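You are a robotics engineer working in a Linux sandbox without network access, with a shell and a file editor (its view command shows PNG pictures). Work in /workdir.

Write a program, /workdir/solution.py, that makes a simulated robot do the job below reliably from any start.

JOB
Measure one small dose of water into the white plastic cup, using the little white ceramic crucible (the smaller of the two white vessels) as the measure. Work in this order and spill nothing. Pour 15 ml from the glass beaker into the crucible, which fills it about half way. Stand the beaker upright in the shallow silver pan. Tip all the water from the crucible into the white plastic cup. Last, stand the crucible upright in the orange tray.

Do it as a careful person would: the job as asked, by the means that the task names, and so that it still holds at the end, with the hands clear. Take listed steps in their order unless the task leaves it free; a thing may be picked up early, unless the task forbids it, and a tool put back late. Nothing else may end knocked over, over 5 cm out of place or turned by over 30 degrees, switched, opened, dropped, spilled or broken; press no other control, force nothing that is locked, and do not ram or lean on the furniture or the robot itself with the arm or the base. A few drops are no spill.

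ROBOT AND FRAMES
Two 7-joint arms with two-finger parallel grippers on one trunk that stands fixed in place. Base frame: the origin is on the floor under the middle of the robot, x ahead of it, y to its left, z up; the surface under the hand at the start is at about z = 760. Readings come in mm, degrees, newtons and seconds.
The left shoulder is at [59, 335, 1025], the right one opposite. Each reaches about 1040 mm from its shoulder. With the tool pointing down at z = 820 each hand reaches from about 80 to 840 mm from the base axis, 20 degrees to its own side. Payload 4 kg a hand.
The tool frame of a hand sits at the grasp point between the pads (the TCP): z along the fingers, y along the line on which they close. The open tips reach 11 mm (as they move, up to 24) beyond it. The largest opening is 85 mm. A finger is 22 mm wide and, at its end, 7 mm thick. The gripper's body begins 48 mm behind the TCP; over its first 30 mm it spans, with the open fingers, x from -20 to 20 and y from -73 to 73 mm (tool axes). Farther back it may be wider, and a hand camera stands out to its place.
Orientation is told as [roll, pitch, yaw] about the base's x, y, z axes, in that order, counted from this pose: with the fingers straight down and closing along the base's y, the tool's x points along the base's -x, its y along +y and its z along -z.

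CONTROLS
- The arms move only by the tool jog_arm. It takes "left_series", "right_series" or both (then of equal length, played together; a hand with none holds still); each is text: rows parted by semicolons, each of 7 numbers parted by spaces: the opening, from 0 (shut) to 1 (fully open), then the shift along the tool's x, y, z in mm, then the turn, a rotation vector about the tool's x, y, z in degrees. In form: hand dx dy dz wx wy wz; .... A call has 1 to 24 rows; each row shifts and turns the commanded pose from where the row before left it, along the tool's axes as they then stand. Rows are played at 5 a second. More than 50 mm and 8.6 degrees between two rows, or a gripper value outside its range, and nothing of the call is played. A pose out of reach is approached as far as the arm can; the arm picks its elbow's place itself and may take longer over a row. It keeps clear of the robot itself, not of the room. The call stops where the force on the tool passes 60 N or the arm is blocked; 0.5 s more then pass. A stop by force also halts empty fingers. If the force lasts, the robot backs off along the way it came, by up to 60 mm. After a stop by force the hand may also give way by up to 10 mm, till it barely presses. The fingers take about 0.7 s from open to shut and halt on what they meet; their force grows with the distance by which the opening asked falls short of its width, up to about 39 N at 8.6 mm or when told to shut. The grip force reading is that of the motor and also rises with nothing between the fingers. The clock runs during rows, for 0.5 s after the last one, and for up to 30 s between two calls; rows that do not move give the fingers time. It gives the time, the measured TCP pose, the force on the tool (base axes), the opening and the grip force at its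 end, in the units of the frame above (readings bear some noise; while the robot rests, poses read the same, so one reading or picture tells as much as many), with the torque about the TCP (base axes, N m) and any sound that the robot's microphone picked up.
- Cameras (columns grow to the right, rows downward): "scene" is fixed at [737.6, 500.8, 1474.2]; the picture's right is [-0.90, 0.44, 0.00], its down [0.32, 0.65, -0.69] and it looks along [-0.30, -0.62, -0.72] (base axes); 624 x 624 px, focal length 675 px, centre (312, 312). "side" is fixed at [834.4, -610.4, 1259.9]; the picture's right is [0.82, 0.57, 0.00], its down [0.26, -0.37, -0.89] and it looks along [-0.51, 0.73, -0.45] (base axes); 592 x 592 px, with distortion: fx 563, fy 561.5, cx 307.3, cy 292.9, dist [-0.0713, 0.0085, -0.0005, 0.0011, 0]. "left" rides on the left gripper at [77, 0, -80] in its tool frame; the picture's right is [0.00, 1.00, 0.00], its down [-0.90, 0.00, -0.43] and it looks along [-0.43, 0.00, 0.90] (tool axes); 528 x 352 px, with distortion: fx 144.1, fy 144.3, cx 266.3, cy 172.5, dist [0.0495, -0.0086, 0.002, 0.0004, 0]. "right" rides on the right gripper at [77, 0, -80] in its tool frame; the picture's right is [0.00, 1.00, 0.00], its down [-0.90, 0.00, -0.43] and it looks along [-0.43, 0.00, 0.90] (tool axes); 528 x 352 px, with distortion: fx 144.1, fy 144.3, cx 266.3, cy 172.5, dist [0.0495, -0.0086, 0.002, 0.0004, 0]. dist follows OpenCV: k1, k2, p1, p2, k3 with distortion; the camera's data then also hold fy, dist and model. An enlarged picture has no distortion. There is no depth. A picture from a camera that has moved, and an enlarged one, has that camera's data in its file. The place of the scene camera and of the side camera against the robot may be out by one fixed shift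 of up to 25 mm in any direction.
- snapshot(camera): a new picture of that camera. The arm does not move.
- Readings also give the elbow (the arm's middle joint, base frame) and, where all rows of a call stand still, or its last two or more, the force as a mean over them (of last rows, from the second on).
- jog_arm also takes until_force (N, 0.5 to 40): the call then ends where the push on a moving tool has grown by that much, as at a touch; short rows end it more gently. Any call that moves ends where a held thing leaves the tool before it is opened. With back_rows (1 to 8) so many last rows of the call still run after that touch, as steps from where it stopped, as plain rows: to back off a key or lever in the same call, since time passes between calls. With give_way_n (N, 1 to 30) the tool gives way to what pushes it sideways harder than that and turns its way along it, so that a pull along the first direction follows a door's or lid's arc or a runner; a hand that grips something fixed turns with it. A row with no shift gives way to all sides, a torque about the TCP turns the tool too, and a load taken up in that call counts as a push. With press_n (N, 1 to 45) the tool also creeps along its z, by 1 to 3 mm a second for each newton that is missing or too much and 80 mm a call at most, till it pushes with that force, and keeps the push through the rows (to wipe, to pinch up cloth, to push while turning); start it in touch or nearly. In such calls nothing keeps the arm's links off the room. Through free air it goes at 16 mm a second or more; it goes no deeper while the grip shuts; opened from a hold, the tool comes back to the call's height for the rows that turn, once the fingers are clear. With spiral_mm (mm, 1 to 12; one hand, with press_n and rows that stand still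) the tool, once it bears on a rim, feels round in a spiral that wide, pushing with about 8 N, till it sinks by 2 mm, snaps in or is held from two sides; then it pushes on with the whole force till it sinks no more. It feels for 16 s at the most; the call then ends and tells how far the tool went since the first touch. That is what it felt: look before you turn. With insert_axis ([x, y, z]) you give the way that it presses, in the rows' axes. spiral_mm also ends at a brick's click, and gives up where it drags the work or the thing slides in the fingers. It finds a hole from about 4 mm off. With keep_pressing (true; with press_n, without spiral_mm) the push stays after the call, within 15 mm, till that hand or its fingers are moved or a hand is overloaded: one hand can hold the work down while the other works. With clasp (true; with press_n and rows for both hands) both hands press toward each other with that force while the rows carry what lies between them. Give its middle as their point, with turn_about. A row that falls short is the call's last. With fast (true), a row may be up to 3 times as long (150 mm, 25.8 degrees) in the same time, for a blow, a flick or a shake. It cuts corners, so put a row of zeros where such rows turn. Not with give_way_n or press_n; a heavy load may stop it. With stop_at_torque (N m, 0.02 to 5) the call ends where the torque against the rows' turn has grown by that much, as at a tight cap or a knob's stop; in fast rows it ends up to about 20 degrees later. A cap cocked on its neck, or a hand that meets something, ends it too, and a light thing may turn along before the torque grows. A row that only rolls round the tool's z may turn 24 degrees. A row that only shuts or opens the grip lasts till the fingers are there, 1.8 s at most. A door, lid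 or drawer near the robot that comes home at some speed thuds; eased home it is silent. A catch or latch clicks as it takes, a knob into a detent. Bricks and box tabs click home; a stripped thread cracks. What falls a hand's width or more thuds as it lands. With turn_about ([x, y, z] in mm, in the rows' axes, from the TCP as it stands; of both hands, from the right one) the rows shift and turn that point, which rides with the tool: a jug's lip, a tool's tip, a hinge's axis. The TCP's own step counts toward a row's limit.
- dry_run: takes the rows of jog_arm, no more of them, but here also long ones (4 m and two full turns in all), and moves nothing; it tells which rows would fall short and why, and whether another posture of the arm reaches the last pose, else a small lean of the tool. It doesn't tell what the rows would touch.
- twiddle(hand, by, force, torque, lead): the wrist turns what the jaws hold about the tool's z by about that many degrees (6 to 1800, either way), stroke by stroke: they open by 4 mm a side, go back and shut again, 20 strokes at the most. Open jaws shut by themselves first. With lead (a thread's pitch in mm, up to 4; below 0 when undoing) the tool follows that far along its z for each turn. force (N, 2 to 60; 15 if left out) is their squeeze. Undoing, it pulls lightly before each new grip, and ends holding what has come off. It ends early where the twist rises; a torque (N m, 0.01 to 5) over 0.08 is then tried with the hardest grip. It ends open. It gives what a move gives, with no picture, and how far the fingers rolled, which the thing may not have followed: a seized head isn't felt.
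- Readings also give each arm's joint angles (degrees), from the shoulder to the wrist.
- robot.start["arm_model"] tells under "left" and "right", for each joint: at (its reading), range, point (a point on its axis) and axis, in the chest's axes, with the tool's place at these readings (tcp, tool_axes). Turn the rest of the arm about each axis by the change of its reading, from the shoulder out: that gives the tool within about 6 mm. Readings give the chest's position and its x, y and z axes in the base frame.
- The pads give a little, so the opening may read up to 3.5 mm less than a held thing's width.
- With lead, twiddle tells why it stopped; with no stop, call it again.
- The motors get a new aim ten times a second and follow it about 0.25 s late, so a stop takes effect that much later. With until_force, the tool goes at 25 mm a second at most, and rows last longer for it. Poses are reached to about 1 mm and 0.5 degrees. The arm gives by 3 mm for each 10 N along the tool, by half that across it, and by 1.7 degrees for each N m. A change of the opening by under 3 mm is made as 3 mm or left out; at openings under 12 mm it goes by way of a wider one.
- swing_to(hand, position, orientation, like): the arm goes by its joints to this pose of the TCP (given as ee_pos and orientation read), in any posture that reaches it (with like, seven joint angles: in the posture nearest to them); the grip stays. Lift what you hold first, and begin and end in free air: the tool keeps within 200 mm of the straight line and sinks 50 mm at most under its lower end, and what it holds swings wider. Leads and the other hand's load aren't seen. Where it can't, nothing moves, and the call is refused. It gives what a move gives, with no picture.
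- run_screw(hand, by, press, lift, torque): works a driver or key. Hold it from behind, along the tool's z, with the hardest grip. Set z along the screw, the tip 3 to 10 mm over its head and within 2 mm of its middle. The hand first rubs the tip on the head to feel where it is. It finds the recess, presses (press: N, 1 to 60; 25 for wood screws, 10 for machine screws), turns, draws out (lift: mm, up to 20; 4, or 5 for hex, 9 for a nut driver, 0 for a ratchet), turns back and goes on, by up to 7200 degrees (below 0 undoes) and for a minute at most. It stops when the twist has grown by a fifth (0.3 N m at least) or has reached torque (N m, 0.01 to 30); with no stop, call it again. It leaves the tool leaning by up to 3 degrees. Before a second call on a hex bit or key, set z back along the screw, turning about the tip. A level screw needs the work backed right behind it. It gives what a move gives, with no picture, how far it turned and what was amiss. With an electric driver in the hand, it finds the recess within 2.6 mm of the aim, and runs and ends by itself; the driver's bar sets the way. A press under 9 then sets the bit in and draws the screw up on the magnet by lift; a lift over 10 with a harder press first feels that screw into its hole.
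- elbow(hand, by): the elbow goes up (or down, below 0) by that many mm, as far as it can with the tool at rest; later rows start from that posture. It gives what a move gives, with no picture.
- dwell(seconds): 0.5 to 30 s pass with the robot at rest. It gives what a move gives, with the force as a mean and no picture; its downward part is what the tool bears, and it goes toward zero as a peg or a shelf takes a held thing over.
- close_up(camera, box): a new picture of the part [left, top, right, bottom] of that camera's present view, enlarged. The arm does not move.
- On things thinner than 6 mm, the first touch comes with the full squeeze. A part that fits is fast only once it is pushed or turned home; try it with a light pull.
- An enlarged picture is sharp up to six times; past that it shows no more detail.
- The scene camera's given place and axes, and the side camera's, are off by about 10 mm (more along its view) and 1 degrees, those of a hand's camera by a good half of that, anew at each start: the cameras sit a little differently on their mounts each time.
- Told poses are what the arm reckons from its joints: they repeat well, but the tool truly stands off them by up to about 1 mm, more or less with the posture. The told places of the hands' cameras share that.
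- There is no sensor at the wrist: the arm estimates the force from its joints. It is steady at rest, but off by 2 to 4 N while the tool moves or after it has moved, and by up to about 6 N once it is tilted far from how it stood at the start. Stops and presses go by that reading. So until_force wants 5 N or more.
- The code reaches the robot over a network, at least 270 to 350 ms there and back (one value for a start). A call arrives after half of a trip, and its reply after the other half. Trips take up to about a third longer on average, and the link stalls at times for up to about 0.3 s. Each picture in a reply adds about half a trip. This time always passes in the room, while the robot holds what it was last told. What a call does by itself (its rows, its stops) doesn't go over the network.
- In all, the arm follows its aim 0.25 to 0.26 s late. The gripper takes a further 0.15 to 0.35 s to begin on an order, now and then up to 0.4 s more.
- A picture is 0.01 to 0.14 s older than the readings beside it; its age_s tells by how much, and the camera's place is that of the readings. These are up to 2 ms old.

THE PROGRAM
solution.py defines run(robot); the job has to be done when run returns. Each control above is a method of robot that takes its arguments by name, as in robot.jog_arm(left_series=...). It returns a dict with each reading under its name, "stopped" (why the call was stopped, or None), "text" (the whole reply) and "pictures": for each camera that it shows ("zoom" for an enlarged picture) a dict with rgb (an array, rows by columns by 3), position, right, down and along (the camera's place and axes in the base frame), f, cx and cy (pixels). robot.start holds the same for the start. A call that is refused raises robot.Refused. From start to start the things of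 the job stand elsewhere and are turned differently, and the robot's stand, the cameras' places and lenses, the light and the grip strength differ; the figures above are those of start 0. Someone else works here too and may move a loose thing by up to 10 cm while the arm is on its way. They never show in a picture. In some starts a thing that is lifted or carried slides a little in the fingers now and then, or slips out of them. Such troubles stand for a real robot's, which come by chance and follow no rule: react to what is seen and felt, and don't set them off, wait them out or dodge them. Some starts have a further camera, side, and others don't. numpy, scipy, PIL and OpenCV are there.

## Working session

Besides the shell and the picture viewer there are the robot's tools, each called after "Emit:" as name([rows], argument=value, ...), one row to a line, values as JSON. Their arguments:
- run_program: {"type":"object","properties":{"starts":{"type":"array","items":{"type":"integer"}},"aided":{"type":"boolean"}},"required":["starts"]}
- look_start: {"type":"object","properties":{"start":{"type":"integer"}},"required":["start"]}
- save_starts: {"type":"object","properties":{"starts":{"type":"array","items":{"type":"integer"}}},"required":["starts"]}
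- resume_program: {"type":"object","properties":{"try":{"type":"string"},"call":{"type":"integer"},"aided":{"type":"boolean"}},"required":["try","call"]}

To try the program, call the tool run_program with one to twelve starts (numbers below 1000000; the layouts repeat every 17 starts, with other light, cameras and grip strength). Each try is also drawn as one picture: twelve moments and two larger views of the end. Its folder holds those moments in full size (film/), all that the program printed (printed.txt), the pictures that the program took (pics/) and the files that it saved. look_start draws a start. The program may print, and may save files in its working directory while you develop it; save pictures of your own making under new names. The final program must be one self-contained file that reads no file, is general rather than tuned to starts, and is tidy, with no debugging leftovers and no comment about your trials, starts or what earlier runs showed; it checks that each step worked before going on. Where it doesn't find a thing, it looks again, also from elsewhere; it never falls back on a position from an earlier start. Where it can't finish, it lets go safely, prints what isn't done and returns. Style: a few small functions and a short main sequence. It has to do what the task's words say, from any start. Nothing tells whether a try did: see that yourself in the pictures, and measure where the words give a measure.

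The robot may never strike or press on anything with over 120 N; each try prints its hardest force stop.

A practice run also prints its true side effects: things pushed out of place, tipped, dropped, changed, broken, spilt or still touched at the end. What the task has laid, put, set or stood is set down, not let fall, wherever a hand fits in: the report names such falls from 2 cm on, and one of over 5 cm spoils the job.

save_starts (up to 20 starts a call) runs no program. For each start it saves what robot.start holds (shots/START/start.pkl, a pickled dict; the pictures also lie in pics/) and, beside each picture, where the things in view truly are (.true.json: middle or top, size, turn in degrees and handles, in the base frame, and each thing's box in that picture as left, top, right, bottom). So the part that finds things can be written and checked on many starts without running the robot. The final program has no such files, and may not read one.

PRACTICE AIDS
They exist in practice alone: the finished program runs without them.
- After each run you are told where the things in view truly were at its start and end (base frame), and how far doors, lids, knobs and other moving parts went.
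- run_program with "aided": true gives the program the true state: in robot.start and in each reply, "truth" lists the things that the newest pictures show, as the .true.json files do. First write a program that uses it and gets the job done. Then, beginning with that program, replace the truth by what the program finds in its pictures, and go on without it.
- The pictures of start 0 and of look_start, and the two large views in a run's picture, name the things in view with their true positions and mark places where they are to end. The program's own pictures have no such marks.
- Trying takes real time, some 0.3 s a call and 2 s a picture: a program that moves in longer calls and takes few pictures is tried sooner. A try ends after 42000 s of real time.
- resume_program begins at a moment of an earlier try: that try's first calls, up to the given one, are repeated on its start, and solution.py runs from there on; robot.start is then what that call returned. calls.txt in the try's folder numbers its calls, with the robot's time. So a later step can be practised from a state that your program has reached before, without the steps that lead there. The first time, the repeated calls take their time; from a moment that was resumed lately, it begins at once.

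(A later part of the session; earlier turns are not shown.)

```bash
cd /workdir/dev; cat parts/30_vision.py parts/40_plan.py
```

```text
class View:
    """A picture and its camera, with the camera's known mounting error taken out."""

    def __init__(self, picture, error=np.zeros(6)):
        axes = np.stack([picture[key] for key in ("right", "down", "along")], 1)
        self.position = picture["position"] + axes @ error[:3]
        self.axes = axes @ Rotation.from_rotvec(error[3:], degrees=True).as_matrix()
        self.picture = picture

    @property
    def gain(self):
        """The factor by which scores make up for the edges that are lost in glare."""
        return 1 / (1 - 0.4 * np.mean(self.picture["rgb"].min(2) > 250))

    def pixels(self, points):
        lens, local = self.picture, (points - self.position) @ self.axes
        x, y = np.moveaxis(local[..., :2] / np.maximum(local[..., 2:], 1), -1, 0)
        k1, k2, p1, p2 = lens.get("dist", np.zeros(4))[:4]
        square = np.minimum(x * x + y * y, 4)
        scale = 1 + k1 * square + k2 * square ** 2
        x, y = (x * scale + 2 * p1 * x * y + p2 * (square + 2 * x * x),
                y * scale + 2 * p2 * x * y + p1 * (square + 2 * y * y))
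        return np.stack([lens["cx"] + lens["f"] * x, lens["cy"] + lens.get("fy", lens["f"]) * y], -1)

    def colours(self, points, blur=0.6):
        """The logarithm of red, green and blue at a grid of points; NaN outside the picture."""
        image = cv2.GaussianBlur(np.log(self.picture["rgb"].astype("f4") + 20), (0, 0), blur)
        return cv2.remap(image, self.pixels(points).astype("f4"), None, cv2.INTER_LINEAR, borderValue=[np.nan] * 3)

    def onto(self, points, z):
        """Where the rays through the points meet the height z."""
        rays = points - self.position
        return self.position + rays * (z - self.position[2]) / rays[..., 2:]


def grid(low, high, cell, z):
    x, y = np.meshgrid(np.arange(low[0], high[0], cell), np.arange(low[1], high[1], cell))
    return np.stack([x, y, np.full_like(x, z)], -1, dtype=float)


def disc(size):
    return cv2.getStructuringElement(cv2.MORPH_ELLIPSE, (size, size))


def bench_edge(view):
    """The y at which the bench on the left begins: the step down into its black border."""
    points = grid((330, 330), (470, 436), 2, 900)
    grey = np.median(view.colours(points).mean(2), 1)
    return points[np.argmax(np.nan_to_num(grey[:-4] - 4 * grey[4:], nan=-np.inf)) + 2, 0, 1]


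def edge_ways(view, points):
    """For a grid of points, the direction of the edge there as a doubled angle; long where it is sharp."""
    grey = view.colours(points).mean(2)
    slope = np.nan_to_num(cv2.Sobel(grey, -1, 1, 0) + 1j * cv2.Sobel(grey, -1, 0, 1)) / 8
    ways = slope ** 2 / (cv2.GaussianBlur(abs(slope) ** 2, (0, 0), 3) + FAINT ** 2)
    return ways / np.maximum(abs(ways), 1.5)


def rim_scores(view, thing, points, sizes=(1,), spout_at=None):
    """For each size and each point of a flat grid, how well sharp edges follow the thing's rim round it."""
    cell, ways = np.linalg.norm(points[0, 1] - points[0, 0]), edge_ways(view, points)
    reach = int((max(sizes) * thing.radius + thing.spout + thing.wall) / cell) + 8
    y, x = np.mgrid[-reach:reach + 1, -reach:reach + 1] * cell
    angles = np.arctan2(-y, -x)
    for size in sizes:
        aside = np.hypot(x, y) - size * thing.outline(np.degrees(angles), spout_at)
        ring = np.exp(-((abs(aside) - thing.wall / 2) / cell) ** 2)
        beyond = np.exp(-(((aside - thing.wall / 2) / cell - 4) / 1.5) ** 2)
        kernel = ring / ring.sum() - 0.6 * beyond / beyond.sum()    # a ring with another round it is no rim
        yield fftconvolve(ways, kernel * np.exp(-2j * angles), "same").real


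def orange(colours):
    red, green, blue = np.moveaxis(np.nan_to_num(colours), -1, 0)
    return (red - blue > 0.8) & (red - green > 0.25) & (green - blue > 0.15)


def presence(view, thing, points, cell):
    """For each point of a flat grid, how much it looks like the middle of the thing's top."""
    if thing.name == "tray":
        return cv2.GaussianBlur(orange(view.colours(points)).astype(float), (0, 0), 30 / cell)
    return next(rim_scores(view, thing, points))


def spot_rim(view, thing, centre, reach, slack, axes, spout_at):
    """The middle of the likeliest rim parallel to the plane of the axes, and its score."""
    cell, slack = thing.radius / 70, slack / np.linalg.norm(centre - view.position)
    half = np.full(2, thing.radius * (1.15 + slack) + reach)
    local, sizes = grid(-half, half, cell, 0), np.linspace(1 - slack, 1 + slack, int(slack * 140) + 2)
    scores = np.array([*rim_scores(view, thing, centre + local @ axes.T, sizes, spout_at)])
    scores *= view.gain * (np.linalg.norm(local, axis=2) < reach)
    likely = 1 - 0.35 * abs(sizes - 1) / slack      # the edge of a shadow may look like a smaller rim
    best = np.unravel_index((scores * likely[:, None, None]).argmax(), scores.shape)
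    return view.position + (centre + axes @ local[best[1:]] - view.position) / sizes[best[0]], scores[best]


def trace_rim(view, centre, spokes, radii, wall):
    """Points along the middle of a rim that lies close to these radii, and how clear each is."""
    step = 0.125
    radii = radii[:, None] + np.arange(-20, 21) * step
    colours = view.colours(centre + radii[..., None] * spokes[:, None], blur=1.0)
    edges = np.nan_to_num(np.linalg.norm(np.gradient(colours, axis=1), axis=2))
    edges /= edges.max(1, keepdims=True) + 0.01
    both = sum(np.roll(edges, side * round(wall / 2 / step), axis=1) for side in (-1, 1))[:, 14:-14]
    found = np.average(radii[:, 14:-14], 1, (both - both.min(1, keepdims=True)) ** 2 + 1e-9)
    return centre + found[:, None] * spokes, np.ptp(both, axis=1)


def fit_rim(view, thing, centre, reach, slack, axes=np.eye(3), spout_at=None):
    """The middle of the thing's rim near the centre, and a score up to 1.

    The rim may lie aside by the reach, and nearer or farther by the slack.
    """
    def misses(middle):
        rays = points - view.position
        met = view.position + rays * ((middle - view.position) @ axes[:, 2] / (rays @ axes[:, 2]))[:, None]
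        return (np.linalg.norm(met - middle, axis=1) - radii) * clear

    radii = thing.outline(ANGLES, spout_at)
    centre, score = spot_rim(view, thing, centre, reach, slack, axes, spout_at)
    for _ in range(2):
        points, clear = trace_rim(view, centre, AROUND @ axes.T, radii, thing.wall)
        centre = least_squares(misses, centre, loss="cauchy", f_scale=0.15).x
    return centre, score


def fit_tray(view, tray):
    """The middle of the tray's rim, its heading, and a score up to 1 for its size."""
    points = grid(tray.xy - 130, tray.xy + 130, 1, tray.top[2])
    rim, floor = (orange(view.colours(points - depth * UP)).astype("u1") for depth in (0, tray.height - 2))
    covered = cv2.morphologyEx(rim & floor, cv2.MORPH_CLOSE, disc(25)) > 0      # across the shaded wall
    if not covered.any():
        return tray.top, tray.heading, 0.0
    patches = cv2.connectedComponents(covered.astype("u1"))[1]
    footprint = points[patches == np.bincount(patches[covered]).argmax()]
    middle, sides, angle = cv2.minAreaRect(footprint[:, :2].astype("f4"))
    misfit = np.abs(np.sort(sides) - 2 * np.sort(tray.half) - 2 * tray.radius).max()
    return np.r_[middle, tray.top[2]], angle + 90 * (sides[1] > sides[0]), 1 - misfit / 15


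def spout_scores(view, thing, rim, axes=np.eye(3)):
    """For each of the ANGLES, how well the rim slants there as on the two flanks of a spout."""
    angles, radii = np.mgrid[0:360:0.5, thing.radius - 4:thing.radius + 8:0.3]
    slant = edge_ways(view, rim + radii[..., None] * flat(angles) @ axes.T).imag
    outline = thing.outline(angles, 0)
    flanks = -np.gradient(outline, axis=0) * np.exp(-((radii - outline) / thing.wall) ** 2)
    return np.array([np.sum(slant * np.roll(flanks, int(2 * at), 0)) for at in ANGLES]) / abs(flanks).sum()


def water_signs(vessel, view, rim, axes, depth):
    """For each of the ANGLES, how much the water's edge seems to lie where it would at this depth and tilt.

    Water is bluer than the wall beside it, and in the shade of the crucible also brighter.
    """
    spokes, axis = AROUND @ np.swapaxes(axes, -1, -2), axes[..., None, :, 2]
    spokes -= axis * spokes[..., 2:] / axis[..., 2:]
    inside, outside = (rim - depth * axis + (vessel.bore - vessel.taper * depth + side) * spokes
                       for side in (-0.4, 0.4))
    step = view.colours(inside, blur=1.0) - view.colours(outside, blur=1.0)
    signs = step[..., 2] - step[..., 0]
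    if vessel.name == "crucible":
        hidden = np.linalg.norm(view.onto(outside, rim[2]) - rim, axis=2) > vessel.bore
        signs += np.where(hidden, np.nan, 0.2 * np.maximum(step[..., 2], 0))
    return view.gain * np.clip(signs, -0.15, 0.15)


def water_depth(vessel, view, rim, axes=np.eye(3)):
    """How far below the rim the water crosses the vessel's axis, and how clear its edge is."""
    depths = vessel.height * np.arange(0.1, 0.8, 0.002)
    signs = water_signs(vessel, view, rim, axes, depths[:, None, None])
    scores = np.nansum(signs, 1) / (np.isfinite(signs).sum(1) + 10)
    return depths[scores.argmax()], scores.max()


@dataclass
class Step:
    """A step of the job: the ways in which the arm could do it, and what to do along the chosen one."""
    paths: Callable
    target: object
    action: Callable = None
    words: str = ""
    tried: list = field(default_factory=list)

    def options(self, pose, grip):
        """Each path, its grip and its drawback, which grows if it has been tried time and again."""
        for path, then, drawback in self.paths(self.target, pose, grip):
            tries = sum(np.all(abs(path[2] - earlier)[3:5] < [20, 5]) for earlier in self.tried)
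            yield np.array([pose, *path]), then, drawback + max(tries - 1, 0) / 2


@dataclass
class Course:
    """A rehearsed way through one or more steps."""
    pose: np.ndarray
    joints: np.ndarray
    grip: Grip
    cost: float = 0.0
    leeway: float = np.inf
    legs: list = field(default_factory=list)        # (swivel of the elbow, path, grip) for each step


def headings(pose, step=15):
    """Headings that the wrist may be able to turn to."""
    return pose[3] + np.arange(-270, 271, step)


def between(pose, end, share):
    """A waypoint in front of the wall cabinet, with a share of the turn done."""
    x, y = (pose[:2] + end[:2]) / 2
    return np.r_[min(x, 390), np.clip(y, -220, 220), ALOFT, pose[3:] + share * (end - pose)[3:]]


def short_of(grip, target, heading):
    """The pose aloft from which the target shows beyond the fingers and what they hold."""
    lean = grip.lean if grip else 30
    return np.r_[target.xy - (60 + 1.5 * lean) * flat(heading)[:2], ALOFT, heading, lean, 0]


def tilts(vessel):
    """Those on the way to pouring: carried, waiting, and on to the steepest."""
    steep = (vessel.brim, vessel.brim + 12) if vessel.spout else (50, 80, 110)
    return vessel.brim / 2, max(vessel.brim - 9, vessel.brim / 2), *steep


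def tilted(grip, target, heading, tilt):
    """The pose that has the held vessel's lip over the target, as low as is safe."""
    vessel, ahead, (cos, sin) = grip.thing, flat(heading + grip.twist), cos_sin(tilt)
    reach = vessel.radius + vessel.wall / 2 + vessel.spout
    if vessel.spout:
        height = max(3 + vessel.height * cos - vessel.spout * sin, target.height + 12) + 1.5 * max(0, 38 - tilt)
        beyond = -1
    else:
        height = target.height + max(5 + vessel.height * cos - 8 * sin, 10)
        beyond = 7      # so that what clings to the outside also drips into the target
    lip = np.r_[target.xy, TABLE + height] + beyond * ahead
    return grip.pose(lip - reach * (cos * ahead - sin * UP), heading, tilt)


def free_paths(end, pose, grip):
    """To a pose, with whatever is held kept upright."""
    end = np.r_[end[:4], grip.lean, 0] if grip else end
    for share in (0.1, 0.5, 0.9):
        yield [between(pose, end, share), end], grip, abs(share - 0.5) / 100


def look_paths(thing, pose, grip):
    """To where the thing is in view."""
    for heading in headings(pose, 30):
        yield from free_paths(short_of(grip, thing, heading), pose, grip)


def grasp_paths(vessel, pose, _):
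    """Over the vessel, down beside it, and in along the fingers."""
    turns = vessel.heading + np.array([-360, 0, 360]) if vessel.spout else headings(pose, 20)
    leans = (30, 40, 20, 10, 0) if vessel.spout else (45, 35, 55)
    for heading, lean, share in product(turns, leans, (0.2, 0.8)):
        grip = Grip(vessel, lean, vessel.hold * upright_axes(lean)[:, 2])
        held = grip.above(vessel.xy, vessel.foot, heading)
        near = backed_off(held, 75)
        over = at_height(near, ALOFT)
        if abs(heading - pose[3]) < 330:
            yield [between(pose, over, share), over, near, held], grip, abs(lean - leans[0]) / 100


def pour_paths(target, pose, grip):
    """Across upright, round to a heading while beginning to tip, down, over, and back."""
    for heading, swing in product(headings(pose), (-70, 0, 70)):
        curve = [tilted(grip, target, heading, tilt) for tilt in tilts(grip.thing)]
        way = at_height(np.array([pose, short_of(grip, target, heading + swing), curve[0]]), CARRIED)
        yield [*way, *curve, curve[0], way[2]], grip, abs(swing) / 1000


def place_paths(target, pose, grip):
    """Upright, across to where the target is in view, over it, down, and out."""
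    for heading, swing in product(headings(pose), (-70, 0, 70)):
        upright, down = np.r_[pose[:3], pose[3] + swing, grip.lean, 0], grip.above(target.xy, target.floor, heading)
        way, out = at_height(np.array([upright, short_of(grip, target, heading), down]), CARRIED), backed_off(down, 75)
        yield [*way, down, out, at_height(out, ALOFT)], grip, abs(swing) / 1000


def free_spot(vessel, near, room, area=((430, -260), (780, 300))):
    """The place on the desk nearest to a point that lies this far from the other things."""
    points = np.r_[[vessel.top], grid(*area, 5, TABLE).reshape(-1, 3)]
    lack = np.maximum(room - np.min([other.outside(points) for other in vessel.others], 0), 0)
    return Thing("spot", xy=points[np.argmin(5 * lack + np.linalg.norm(points[:, :2] - near[:2], axis=1)), :2])


def aside_paths(vessel, pose, grip):
    """To a free spot, down, and out, with as little carrying and turning as may be."""
    spots = [free_spot(vessel, pose, vessel.radius + room) for room in (15, 45)]
    for spot, heading in product(spots, headings(pose, 30)):
        down = grip.above(spot.xy, 0, heading)
        out, trouble = backed_off(down, 75), np.linalg.norm((down - pose)[[0, 1, 3]])
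        yield [at_height(down, CARRIED), down, out, at_height(out, ALOFT)], grip, trouble / 150


def rehearse_step(arm, courses, step):
    """Extends each course by each path. Keeps the best few for each way of holding the vessel."""
    swivels = (0, -20, 20) if courses[0].grip else (0, -20, 20, -40, 40, -70, 70)
    trials = [(course, swivel, *option) for course in courses
              for option in step.options(course.pose, course.grip) for swivel in swivels]
    before, swivels, paths, grips, drawbacks = zip(*trials)
    load = None
    if courses[0].grip:
        vessel = grips[0].thing
        spots = [grip.rim - np.linspace(0.2, 0.85, 3)[:, None] * vessel.height * grip.up for grip in grips]
        load = np.array(spots), vessel.radius + 4, [thing for thing in vessel.others if thing is not step.target]
    poses, joints, leeway, effort = arm.rehearse(
        np.array([course.joints for course in before]), np.array(swivels), np.array(paths), grips[0], load)
    costs = np.exp(-np.maximum(leeway, -5) / 12) + np.maximum(-leeway, 0) / 2 + effort / 2500 + drawbacks
    longer = [Course(poses[i], joints[i], grips[i], course.cost + costs[i], min(course.leeway, leeway[i]),
                     course.legs + [(swivels[i], paths[i][1:], grips[i])]) for i, course in enumerate(before)]
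    kept = {}
    for course in sorted(longer, key=lambda course: course.cost):
        kind = kept.setdefault(course.grip and course.grip.lean, [])
        if len(kind) < 3 and all(abs(course.pose[3] - other.pose[3]) > 40 for other in kind):
            kind.append(course)
    best = sorted((course for kind in kept.values() for course in kind), key=lambda course: course.cost)
    return [course for course in best if course.cost < best[0].cost + 3][:8]


def best_course(arm, steps):
    """The safest way through the steps from where the arm is."""
    courses = [Course(arm.pose, arm.read("joint angles"), arm.grip)]
    for step in steps:
        courses = rehearse_step(arm, courses, step)
    return courses[0]


def begin(arm, steps):
    """Readies the elbow for the first of the steps. Gives its path and the grip."""
    course = best_course(arm, steps)
    if course.leeway < -10:
        raise NoWay(f"the {arm.side} arm has no clear way")
    swivel, path, grip = course.legs[0]
    arm.swing(*arm.swivelled(arm.read("joint angles")[None], arm.pose[None], np.array([swivel])))
    return path, grip


def travel(arm, end):
    """Goes to a pose, or to where a thing is in view."""
    step = Step(look_paths, end) if isinstance(end, Thing) else Step(free_paths, end * arm.mirror)
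    arm.go(*begin(arm, [step])[0])


def park(arm):
    """Takes the arm out of the way, and unwinds its joints."""
    travel(arm, REST)
    if np.abs(arm.read("joint angles") - REST_JOINTS).max() > 20:
        with suppress(arm.robot.Refused):
            arm.swing(REST_JOINTS)
```

```bash
cd /workdir/dev; cat parts/50_look.py parts/60_job.py
```

```text
def fixed_views(robot):
    return [View(robot.snapshot(camera=name)["pictures"][name])
            for name in ("scene", "side") if name in robot.start["pictures"]]


def guess(views, thing, others):
    """Puts the thing where it shows best in all the views, apart from where the others stand."""
    points, votes = grid(*WORK_AREA, 2, TABLE + thing.height), 0
    for view in views:
        votes = votes + cv2.GaussianBlur(cv2.dilate(presence(view, thing, points, 2), disc(19)), (0, 0), 3)
    for other in others:
        votes[other.outside(points) < thing.radius] = -np.inf
    thing.xy, thing.foot, thing.spout_votes = points.reshape(-1, 3)[votes.argmax(), :2], 0.0, 0


def sight(arm, thing, reach, sure=SURE):
    """Measures a standing thing within reach of its last place. Gives the view and the rim, if it shows."""
    view = arm.close_up(thing.top, thing.radius + np.hypot(*thing.half) + 0.8 * reach)
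    if view is None:
        return None
    if thing.name == "tray":
        rim, heading, score = fit_tray(view, thing)
    else:
        (rim, score), heading = fit_rim(view, thing, thing.top, reach, 7 if arm.mount_error.any() else 28), 0
    if score < sure:
        return None
    if thing.spout:
        thing.spout_votes = 0.6 * thing.spout_votes + spout_scores(view, thing, rim)
        heading = ANGLES[thing.spout_votes.argmax()]
    thing.xy, thing.heading = view.onto(rim, thing.top[2])[:2], wrap(heading)
    return view, rim


def calibrate(arm, sightings):
    """Finds how the camera is really mounted, from things seen from several sides."""
    def misses(unknown):
        result = [unknown[:6] / [4, 4, 8, 0.4, 0.4, 0.4], unknown[6:] / 50]
        for thing, view, rim in sightings:
            seen, true = (rim - view.position) @ view.axes, View(view.picture, unknown[:6])
            place = thing.top + np.r_[unknown[6:].reshape(-1, 2)[arm.things.index(thing)], 0]
            ray, distance = (place - true.position) @ true.axes, np.linalg.norm(seen)
            aside, beyond = np.cross(ray, seen) / distance / 0.6, 100 * (np.linalg.norm(ray) / distance - 1)
            result.append(0.3 * aside if thing.name == "tray" else np.r_[aside, beyond])
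        return np.concatenate(result)

    unknown = np.zeros(6 + 2 * len(arm.things))
    for loss in ("soft_l1", "cauchy"):
        unknown = least_squares(misses, unknown, loss=loss).x
    arm.mount_error = unknown[:6]
    for thing, shift in zip(arm.things, unknown[6:].reshape(-1, 2)):
        thing.xy = thing.xy + shift


def survey(arms):
    """Finds all the things, calibrates each hand's camera on them, and has a good look at the spout."""
    robot, things, seen = arms[0].robot, arms[0].things, set()
    views = [View(picture) for picture in robot.start["pictures"].values()]
    for index, thing in enumerate(things):
        guess(views, thing, things[:index])
    for arm in arms:
        arm.go(np.r_[350, arm.position[1:], (TOUR[-1] * arm.mirror)[3:]])
        park(arm)
    views += fixed_views(robot)
    for arm in arms:
        sightings = []
        for pose in TOUR:
            travel(arm, pose)
            views.append(arm.snapshot())
            for index, thing in enumerate(things):
                if thing not in seen:
                    guess(views, thing, {*seen, *things[:index]})
                sighting = sight(arm, thing, 30)
                if sighting:
                    seen.add(thing)
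                    sightings.append((thing, *sighting))
        calibrate(arm, sightings)
        park(arm)
    for thing in things:
        if thing.spout or thing not in seen:
            arm = arms[0] if thing.xy[1] > 0 else arms[1]
            travel(arm, thing)
            find(arm, thing)
            park(arm)


def find(arm, thing):
    """Looks for a thing at its last place and all over the desk, from here and then from elsewhere."""
    others = [other for other in thing.others if not (arm.grip and other is arm.grip.thing)]
    last, views = replace(thing), []
    for lookout in (None, last, thing, READY, thing, TOUR[0], thing, TOUR[1], thing):
        with suppress(Trouble):
            if lookout is not None:
                travel(arm, lookout)
        thing.xy, thing.foot = last.xy, last.foot
        if sight(arm, thing, 20):
            return
        views += [arm.snapshot(), *fixed_views(arm.robot)]
        guess(views, thing, others)
        if sight(arm, thing, 30):
            return
    raise Trouble(f"the {thing.name} is not to be seen")


def confirm(arm, thing, shift=15):
    """Measures a thing again, and makes sure that it stands within the shift of its last place.

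    The closer it has to be, the fainter it may show.
    """
    last = thing.xy
    sighting = sight(arm, thing, 15, SURE * (0.4 + shift / 25))
    if not sighting or np.linalg.norm(thing.xy - last) > shift:
        thing.xy = last
        raise Moved(f"the {thing.name} is not where it was")
    return sighting


def see_grip(arm):
    """Measures where the vessel sits in the hand. Gives the view, its rim and its axes."""
    grip, vessel = arm.grip, arm.grip.thing
    rim, axes = arm.position + arm.axes @ grip.rim, arm.axes @ upright_axes(grip.lean)
    view = arm.close_up(rim, vessel.radius + 12, axes)
    near, far = (fit_rim(view, vessel, rim, 12 * span, 11 * span, axes, grip.twist) if view else (rim, 0)
                 for span in (1, 2))
    rim, score = far if far[1] > 1.1 * near[1] else near
    if score < 0.8 * SURE or abs(arm.read("gripper_width") - 2 * vessel.radius) > 6:
        raise Slipped(f"the {vessel.name} is slipping out")
    grip.rim = (rim - arm.position) @ arm.axes * [1, 0, 1]
    if vessel.spout:
        turns = grip.twist + wrap(ANGLES - grip.twist)
        grip.twist = turns[np.argmax(spout_scores(view, vessel, rim, axes) - abs(turns - grip.twist) / 200)]
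    return view, rim, axes


def refine_mount(arm):
    """Corrects the camera's place by the vessel just grasped: it is midway between the fingers, and still stands."""
    view, rim, _ = see_grip(arm)
    true = np.r_[(arm.position + arm.axes @ arm.grip.rim)[:2], arm.grip.thing.top[2]]
    arm.mount_error[:3] += (true - rim) @ view.axes


def check_grip(arm):
    """Measures the grip, and makes sure that it is good enough to go on with."""
    grip, vessel, sighting = arm.grip, arm.grip.thing, see_grip(arm)
    if np.linalg.norm(grip.rim - vessel.hold * grip.up) > vessel.hold / 3 + 5 or abs(grip.twist) > 20:
        raise Slipped(f"the {vessel.name} has slid too far")
    return sighting


def check_swing(arm, check=check_grip):
    """Checks the grip, and sees by the water's edge on its back wall whether the beaker has swung in it."""
    grip, swings = arm.grip, np.arange(-9, 9.1, 0.25)
    for doubt in (1.5, 0):
        view, rim, _ = check(arm)
        if not grip.thing.spout:
            return
        signs = water_signs(grip.thing, view, rim, arm.axes @ upright_axes(grip.lean + swings), grip.thing.depth)
        scores = np.nan_to_num(signs[:, abs(ANGLES - 180) <= 60]).mean(1)
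        if scores.max() < max(0.045, doubt * scores[abs(swings) <= 1].max()):
            return
        grip.lean += swings[scores.argmax()]


def rise(arm):
    """Brings the hand aloft from wherever it is, and what it holds upright."""
    if arm.grip:
        arm.go(at_height(arm.pose, ALOFT), mm=14)
        arm.go(np.r_[arm.pose[:4], arm.grip.lean, 0])
    elif arm.pose[2] < ALOFT - 5:
        arm.go(backed_off(arm.pose, min(75, ALOFT - arm.pose[2])), mm=15)
        arm.go(at_height(arm.pose, ALOFT))


def touch_down(arm, down, margin):
    """Lowers the vessel by feel from the margin over the pose. Gives how much higher it came to stand."""
    arm.go(at_height(down, max(arm.pose[2], down[2])), at_height(down, min(arm.pose[2], down[2] + margin)))
    arm.glide(at_height(down, down[2] - 2 - margin / 2), mm=margin / 8, until_force=6)
    return arm.pose[2] - down[2]


def put_down(arm):
    """Stands the held vessel on a free spot close by, however badly it sits in the hand."""
    with suppress(Slipped):
        see_grip(arm)
    arm.go(begin(arm, [Step(aside_paths, arm.grip.thing)])[0][0])
    with suppress(Slipped):
        check_swing(arm, see_grip)      # let go on its edge, it would splash
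    touch_down(arm, arm.grip.above((arm.position + arm.axes @ arm.grip.rim)[:2], 0, arm.pose[3]), 45)


def let_go(arm):
    """Puts down whatever is still in the hand, and leaves it."""
    if arm.grip:
        vessel = arm.grip.thing
        arm.set_fingers(0)
        if arm.read("gripper_width") > vessel.radius:
            with suppress(Slipped):
                put_down(arm)
            arm.set_fingers(vessel.gape)
        arm.grip, vessel.xy, vessel.foot = None, arm.position[:2], 0.0
    rise(arm)


def take(arm, vessel, path, grip):
    """Grasps the vessel and lifts it off the desk, looking at each stage."""
    heading = path[-1][3]
    arm.set_fingers(vessel.gape)
    arm.go(*path[:2])
    confirm(arm, vessel)
    if vessel.spout:
        heading += wrap(vessel.heading - heading)
    if abs(heading - path[-1][3]) > 12:
        raise Moved("the spout points another way")
    arm.go(backed_off(grip.above(vessel.xy, vessel.foot, heading), 75))
    confirm(arm, vessel)
    held = grip.above(vessel.xy, vessel.foot, heading)
    arm.go(backed_off(held, 70))
    if not arm.glide(held, mm=8, until_force=10):
        raise Moved(f"something is in the way to the {vessel.name}")
    confirm(arm, vessel, shift=4)
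    arm.set_fingers(0)
    arm.grip, grip.lean, vessel.spout_votes, vessel.depths = grip, arm.pose[4], 0, [vessel.depth]
    refine_mount(arm)
    for height in (0, LOW):
        arm.glide(at_height(held, held[2] + height), mm=5)
        depth, clear = water_depth(vessel, *check_grip(arm))
        vessel.depths += [depth] * int(clear / 0.02)


def hover(arm, target, path):
    """Carries the vessel till its lip is over the target, beginning to tip it. Gives the heading."""
    heading = path[2][3]
    arm.go(*path[:2])
    confirm(arm, target)
    check_swing(arm)
    arm.go(at_height(tilted(arm.grip, target, heading, tilts(arm.grip.thing)[0]), CARRIED))
    check_swing(arm)
    return heading


def poise(arm, target, heading, shift):
    """Tips the vessel not quite enough to run, and sees to its grip and its aim."""
    for tilt, check in zip(tilts(arm.grip.thing), (check_swing, check_grip)):
        arm.go(tilted(arm.grip, target, heading, tilt), mm=12, degrees=3)
        check(arm)
    confirm(arm, target, shift)
    arm.go(tilted(arm.grip, target, heading, tilt), mm=5)


def content(crucible, view, rim, axes=np.eye(3)):
    """The water that shows in the crucible, in ml."""
    depth, clear = water_depth(crucible, view, rim, axes)
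    return CRUCIBLE_VOLUME - crucible.room(depth) if clear > 0.03 else 0.0


def gauge(arm, crucible, heading):
    """The crucible's water, read with the beaker tipped so little that the camera looks well into it."""
    tilt = min(tilts(arm.grip.thing)[1], arm.grip.lean + 15)
    arm.go(tilted(arm.grip, crucible, heading, tilt), mm=12, degrees=3)
    return content(crucible, *confirm(arm, crucible, shift=8))


def head_for(volume, rows):
    """How far beyond the onset of the flow the beaker tips, on average, to pour the volume in so many rows."""
    return (volume / 0.43 / (rows + 0.6)) ** (2 / 3) + 0.09 * volume


def burst(arm, crucible, heading, top):
    """Tips the beaker briskly to the first of these tilts, through the others, and briskly back."""
    waiting = tilts(arm.grip.thing)[1]
    series = [*np.arange(top[0], waiting, -3)[:0:-1], *top, *np.arange(top[-1], waiting, -4)[1:], waiting]
    arm.play([tilted(arm.grip, crucible, heading, tilt) for tilt in series])
    arm.robot.dwell(seconds=1)


def measure_out(arm, crucible, path, grip):
    """Pours the dose in short, even bursts, since a dribble sprays. What each gave corrects the next."""
    beaker, heading, onset = grip.thing, hover(arm, crucible, path), 3.5
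    volume = gauge(arm, crucible, heading)
    for _ in range(7):
        if volume > DOSE - 1.3:
            break
        poise(arm, crucible, heading, shift=3)
        wanted = min(DOSE - volume, 12.5)
        rows = 1 + int(wanted / 2.6)
        middle = beaker.brim + onset + head_for(wanted, rows)
        burst(arm, crucible, heading, middle + 0.063 * wanted * np.linspace(-1, 1, rows + 1))
        seen = gauge(arm, crucible, heading)
        gained = wanted if volume and not seen else max(seen - volume, 0)       # never pour on blindly
        onset += min(head_for(wanted, rows) - head_for(gained, rows), 2)
        if gained and not volume:
            onset -= 0.4        # a wet lip runs sooner
        beaker.depths = [beaker.depth + gained / beaker.room(1)]
        volume += gained
    print(f"{volume:.1f} ml are in the crucible")
    if volume <= DOSE - 1.3:
        raise Trouble("the crucible does not fill")
    arm.go(tilted(grip, crucible, heading, tilts(beaker)[0]), path[-1], mm=12, degrees=3)


def tip_out(arm, cup, path, grip):
    """Empties the crucible into the cup in one brisk turn."""
    crucible, heading = grip.thing, hover(arm, cup, path)
    _, waiting, *_, steepest = tilts(crucible)
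    series = np.linspace(waiting, steepest, int((steepest - waiting) / 8.4) + 2)
    for _ in range(3):
        poise(arm, cup, heading, shift=8)
        curve = [tilted(grip, cup, heading, tilt) for tilt in series]
        arm.play(curve)
        arm.robot.dwell(seconds=3)
        arm.glide(*curve[::-1], mm=12, degrees=7)
        if content(crucible, *check_grip(arm)) < 1:
            return arm.go(path[-1])
    raise Trouble("the crucible does not empty")


def stand(arm, base, path, grip):
    """Stands the held vessel on the base, lets go, and sees that it is there."""
    vessel, lookout = grip.thing, at_height(path[1], ALOFT)
    arm.go(*path[:2])
    if base.height:
        confirm(arm, base)
    check_swing(arm)
    down = grip.above(base.xy, base.floor, path[3][3])
    arm.go(at_height(down, CARRIED), at_height(down, down[2] + 35))
    check_swing(arm)
    if touch_down(arm, grip.above(base.xy, base.floor, path[3][3]), 14) > max(6, 0.4 * base.height):
        arm.go(at_height(down, ALOFT), lookout, mm=14)
        find(arm, base)
        moved = np.linalg.norm(grip.above(base.xy, base.floor, path[3][3]) - down) > 5
        raise (Moved if moved else Slipped)(f"the {vessel.name} does not go into the {base.name}")
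    arm.set_fingers(vessel.gape)
    arm.grip, vessel.xy, vessel.foot = None, base.xy, base.floor
    rise(arm)
    find(arm, vessel)
    if base.height:
        arm.go(lookout)
        find(arm, base)
        if base.outside(vessel.top) > 0:
            vessel.foot = 0.0
            raise Moved(f"the {vessel.name} is not in the {base.name}")


def handle(arm, vessel, steps):
    """Takes the vessel and does what steps it can with it, striking off each. Ends parked, with an empty hand."""
    grasp = Step(grasp_paths, vessel, take)
    travel(arm, READY)
    for _ in range(12):
        step = steps[0] if arm.grip else grasp
        try:
            path, grip = begin(arm, steps if arm.grip else [grasp, *steps])
            step.tried.append(path[2])
            step.action(arm, step.target, path, grip)
        except NoWay as trouble:
            print(f"Thinking again: {trouble}")
            break
        except Moved as trouble:
            print(f"Looking again: {trouble}")
            rise(arm)
            find(arm, step.target)
        except (Slipped, Stuck) as trouble:
            print(f"Taking it afresh: {trouble}")
            let_go(arm)
            find(arm, vessel)
        else:
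            if step is not grasp:
                steps.pop(0)
        if not steps:
            break
    if arm.grip:
        let_go(arm)
        find(arm, vessel)
    travel(arm, READY)
    park(arm)


def fitter_arm(arms, vessel, steps):
    """The arm that has the safer way through the steps, and its leeway. Carries low if there is room."""
    for vessel.lift in (LOW, ALOFT - TABLE - vessel.height + vessel.hold):
        courses = [best_course(arm, [Step(free_paths, READY * arm.mirror), Step(grasp_paths, vessel), *steps])
                   for arm in arms]
        arm, course = min(zip(arms, courses), key=lambda pair: pair[1].cost)
        if course.leeway > 0:
            break
    return arm, course.leeway


def work(arms, vessel, steps):
    """Has the steps done, if need be by both arms in turn, or with the crucible brought nearer first."""
    for _ in range(3):
        (arm, leeway), target = fitter_arm(arms, vessel, steps), steps[0].target
        if leeway < 0 and target.name == "crucible":
            nearer = [Step(place_paths, free_spot(target, [480, -60], 100, ((440, -150), (560, 50))), stand)]
            handle(fitter_arm(arms, target, nearer)[0], target, nearer)
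            arm = fitter_arm(arms, vessel, steps)[0]
        handle(arm, vessel, steps)
        if not steps:
            return
    raise Trouble(f"the {vessel.name} gives too much trouble")


def run(robot):
    tray = Thing("tray", 3, 24, 2, floor=4, half=(53.5, 33.5))
    beaker = Thing("beaker", 34.5, 95, 1.7, spout=3.7, bore=33, hold=27, depths=[40])
    pan = Thing("pan", 44.3, 15, 0.7, floor=4)
    cup = Thing("cup", 31.6, 61, 0.8)
    crucible = Thing("crucible", 20.15, 40, 1.4, bore=17.95, taper=0.115, hold=9, depths=[11])
    things = [tray, beaker, pan, cup, crucible]
    for thing in things:
        thing.others = [other for other in things if other is not thing]
    arms = [Arm(robot, side, things) for side in ("left", "right")]
    with_beaker = [Step(pour_paths, crucible, measure_out, "pour the dose into the crucible"),
                   Step(place_paths, pan, stand, "stand the beaker in the pan")]
    with_crucible = [Step(pour_paths, cup, tip_out, "tip the water into the cup"),
                     Step(place_paths, tray, stand, "stand the crucible in the tray")]
    try:
        survey(arms)
        work(arms, beaker, with_beaker)
        work(arms, crucible, with_crucible)
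    except Exception as trouble:        # whatever went wrong, the hands are emptied safely
        print(f"Stopped: {trouble}. Not done:", "; ".join(step.words for step in with_beaker + with_crucible))
        for arm in arms:
            with suppress(Trouble, robot.Refused):
                let_go(arm)
```

Emit:
run_program(starts=[162,174,172], aided=true)

```text
start 162: the program ran to its end; ended at 423 s after 199 calls; force stops 0; side effects: none; picture: runs/042_start162/film.png
truly, at the start (base frame, mm): lab beaker middle [485.0, -241.0, 807.0], turned 4.0 degrees; crucible middle [459.0, -98.0, 780.0], turned -78.0 degrees; weighing pan middle [692.0, -53.0, 768.0], turned 137.0 degrees; plastic cup middle [690.0, 252.0, 790.0], turned -122.0 degrees; small sample tray middle [792.0, 128.0, 772.0], turned 146.0 degrees; bench cloth middle [413.0, 568.0, 901.0], its own corners [[300.0, 657.0, 901.0], [321.0, 461.0, 901.0], [519.0, 482.0, 901.0], [497.0, 678.0, 901.0]], 100% lying open
truly, at the end (base frame, mm): lab beaker middle [693.0, -49.0, 811.0], turned -101.0 degrees; crucible middle [793.0, 129.0, 784.0], turned 25.0 degrees; weighing pan middle [692.0, -53.0, 767.0], turned 137.0 degrees; plastic cup middle [690.0, 252.0, 790.0], turned -122.0 degrees; small sample tray middle [792.0, 128.0, 772.0], turned 146.0 degrees; bench cloth middle [413.0, 568.0, 901.0], its own corners [[300.0, 657.0, 901.0], [321.0, 461.0, 901.0], [519.0, 482.0, 901.0], [497.0, 678.0, 901.0]], 100% lying open; focus knob middle [460.0, 710.0, 948.0], turned to 0.0 degrees (shut 0.0, open 270.0); metallurgical microscope power switch middle [385.0, 750.0, 941.0], turned to -0.0 degrees (shut 0.0, open 24.0); keyboard middle [560.0, -590.0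, 773.0], turned -87.0 degrees
truly, parts that move: focus knob turns from 0 (shut) to 270 (open) degrees: 0 at the start, 0 to 0 on the way, 0 at the end; metallurgical microscope power switch turns from 0 (shut) to 24 (open) degrees: -0 at the start, -0 to -0 on the way, -0 at the end
14.8 ml are in the crucible
calls 195 clock 423 real 1151

start 174: the program ran to its end; ended at 383 s after 194 calls; force stops 0; side effects: none; picture: runs/042_start174/film.png
truly, at the start (base frame, mm): lab beaker middle [596.0, -82.0, 807.0], turned -175.0 degrees; crucible middle [541.0, 134.0, 780.0], turned 166.0 degrees; weighing pan middle [597.0, -211.0, 768.0], turned -148.0 degrees; plastic cup middle [482.0, 252.0, 790.0], turned -115.0 degrees; small sample tray middle [389.0, 117.0, 772.0], turned 164.0 degrees; bench cloth middle [363.0, 618.0, 901.0], its own corners [[250.0, 707.0, 901.0], [272.0, 511.0, 901.0], [469.0, 532.0, 901.0], [447.0, 728.0, 901.0]], 100% lying open
truly, at the end (base frame, mm): lab beaker middle [599.0, -213.0, 811.0], turned 132.0 degrees; crucible middle [390.0, 113.0, 784.0], turned -166.0 degrees; weighing pan middle [597.0, -211.0, 767.0], turned -148.0 degrees; plastic cup middle [482.0, 252.0, 790.0], turned -115.0 degrees; small sample tray middle [389.0, 117.0, 772.0], turned 164.0 degrees; bench cloth middle [363.0, 618.0, 901.0], its own corners [[250.0, 707.0, 901.0], [272.0, 511.0, 901.0], [469.0, 532.0, 901.0], [447.0, 728.0, 901.0]], 100% lying open; keyboard middle [510.0, -540.0, 773.0], turned -87.0 degrees; focus knob middle [410.0, 760.0, 948.0], turned to 0.0 degrees (shut 0.0, open 270.0); metallurgical microscope power switch middle [335.0, 800.0, 941.0], turned to -0.0 degrees (shut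 0.0, open 24.0); flat monitor middle [760.0, -600.0, 920.0], turned -93.0 degrees
truly, parts that move: focus knob turns from 0 (shut) to 270 (open) degrees: 0 at the start, 0 to 0 on the way, 0 at the end; metallurgical microscope power switch turns from 0 (shut) to 24 (open) degrees: -0 at the start, -0 to -0 on the way, -0 at the end
14.4 ml are in the crucible
calls 190 clock 383 real 1176

start 172: the program ran to its end; ended at 496 s after 234 calls; force stops 0; side effects: none; picture: runs/042_start172/film.png
truly, at the start (base frame, mm): lab beaker middle [505.0, -203.0, 807.0], turned -172.0 degrees; crucible middle [721.0, -17.0, 780.0], turned 0.0 degrees; weighing pan middle [705.0, -127.0, 768.0], turned -46.0 degrees; plastic cup middle [488.0, 58.0, 790.0], turned 89.0 degrees; small sample tray middle [533.0, 239.0, 772.0], turned 159.0 degrees; bench cloth middle [413.0, 618.0, 901.0], its own corners [[300.0, 707.0, 901.0], [322.0, 511.0, 901.0], [519.0, 532.0, 901.0], [497.0, 728.0, 901.0]], 100% lying open
truly, at the end (base frame, mm): lab beaker middle [708.0, -131.0, 811.0], turned 127.0 degrees; crucible middle [533.0, 241.0, 784.0], turned 134.0 degrees; weighing pan middle [706.0, -128.0, 767.0], turned -46.0 degrees; plastic cup middle [488.0, 58.0, 790.0], turned 89.0 degrees; small sample tray middle [533.0, 239.0, 772.0], turned 159.0 degrees; bench cloth middle [413.0, 618.0, 901.0], its own corners [[300.0, 707.0, 901.0], [322.0, 511.0, 901.0], [519.0, 532.0, 901.0], [497.0, 728.0, 901.0]], 100% lying open; keyboard middle [560.0, -540.0, 773.0], turned -87.0 degrees; focus knob middle [460.0, 760.0, 948.0], turned to 0.0 degrees (shut 0.0, open 270.0); metallurgical microscope power switch middle [385.0,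 800.0, 941.0], turned to -0.0 degrees (shut 0.0, open 24.0)
truly, parts that move: focus knob turns from 0 (shut) to 270 (open) degrees: 0 at the start, 0 to 0 on the way, 0 at the end; metallurgical microscope power switch turns from 0 (shut) to 24 (open) degrees: -0 at the start, -0 to -0 on the way, -0 at the end
14.6 ml are in the crucible
calls 230 clock 496 real 1316
```

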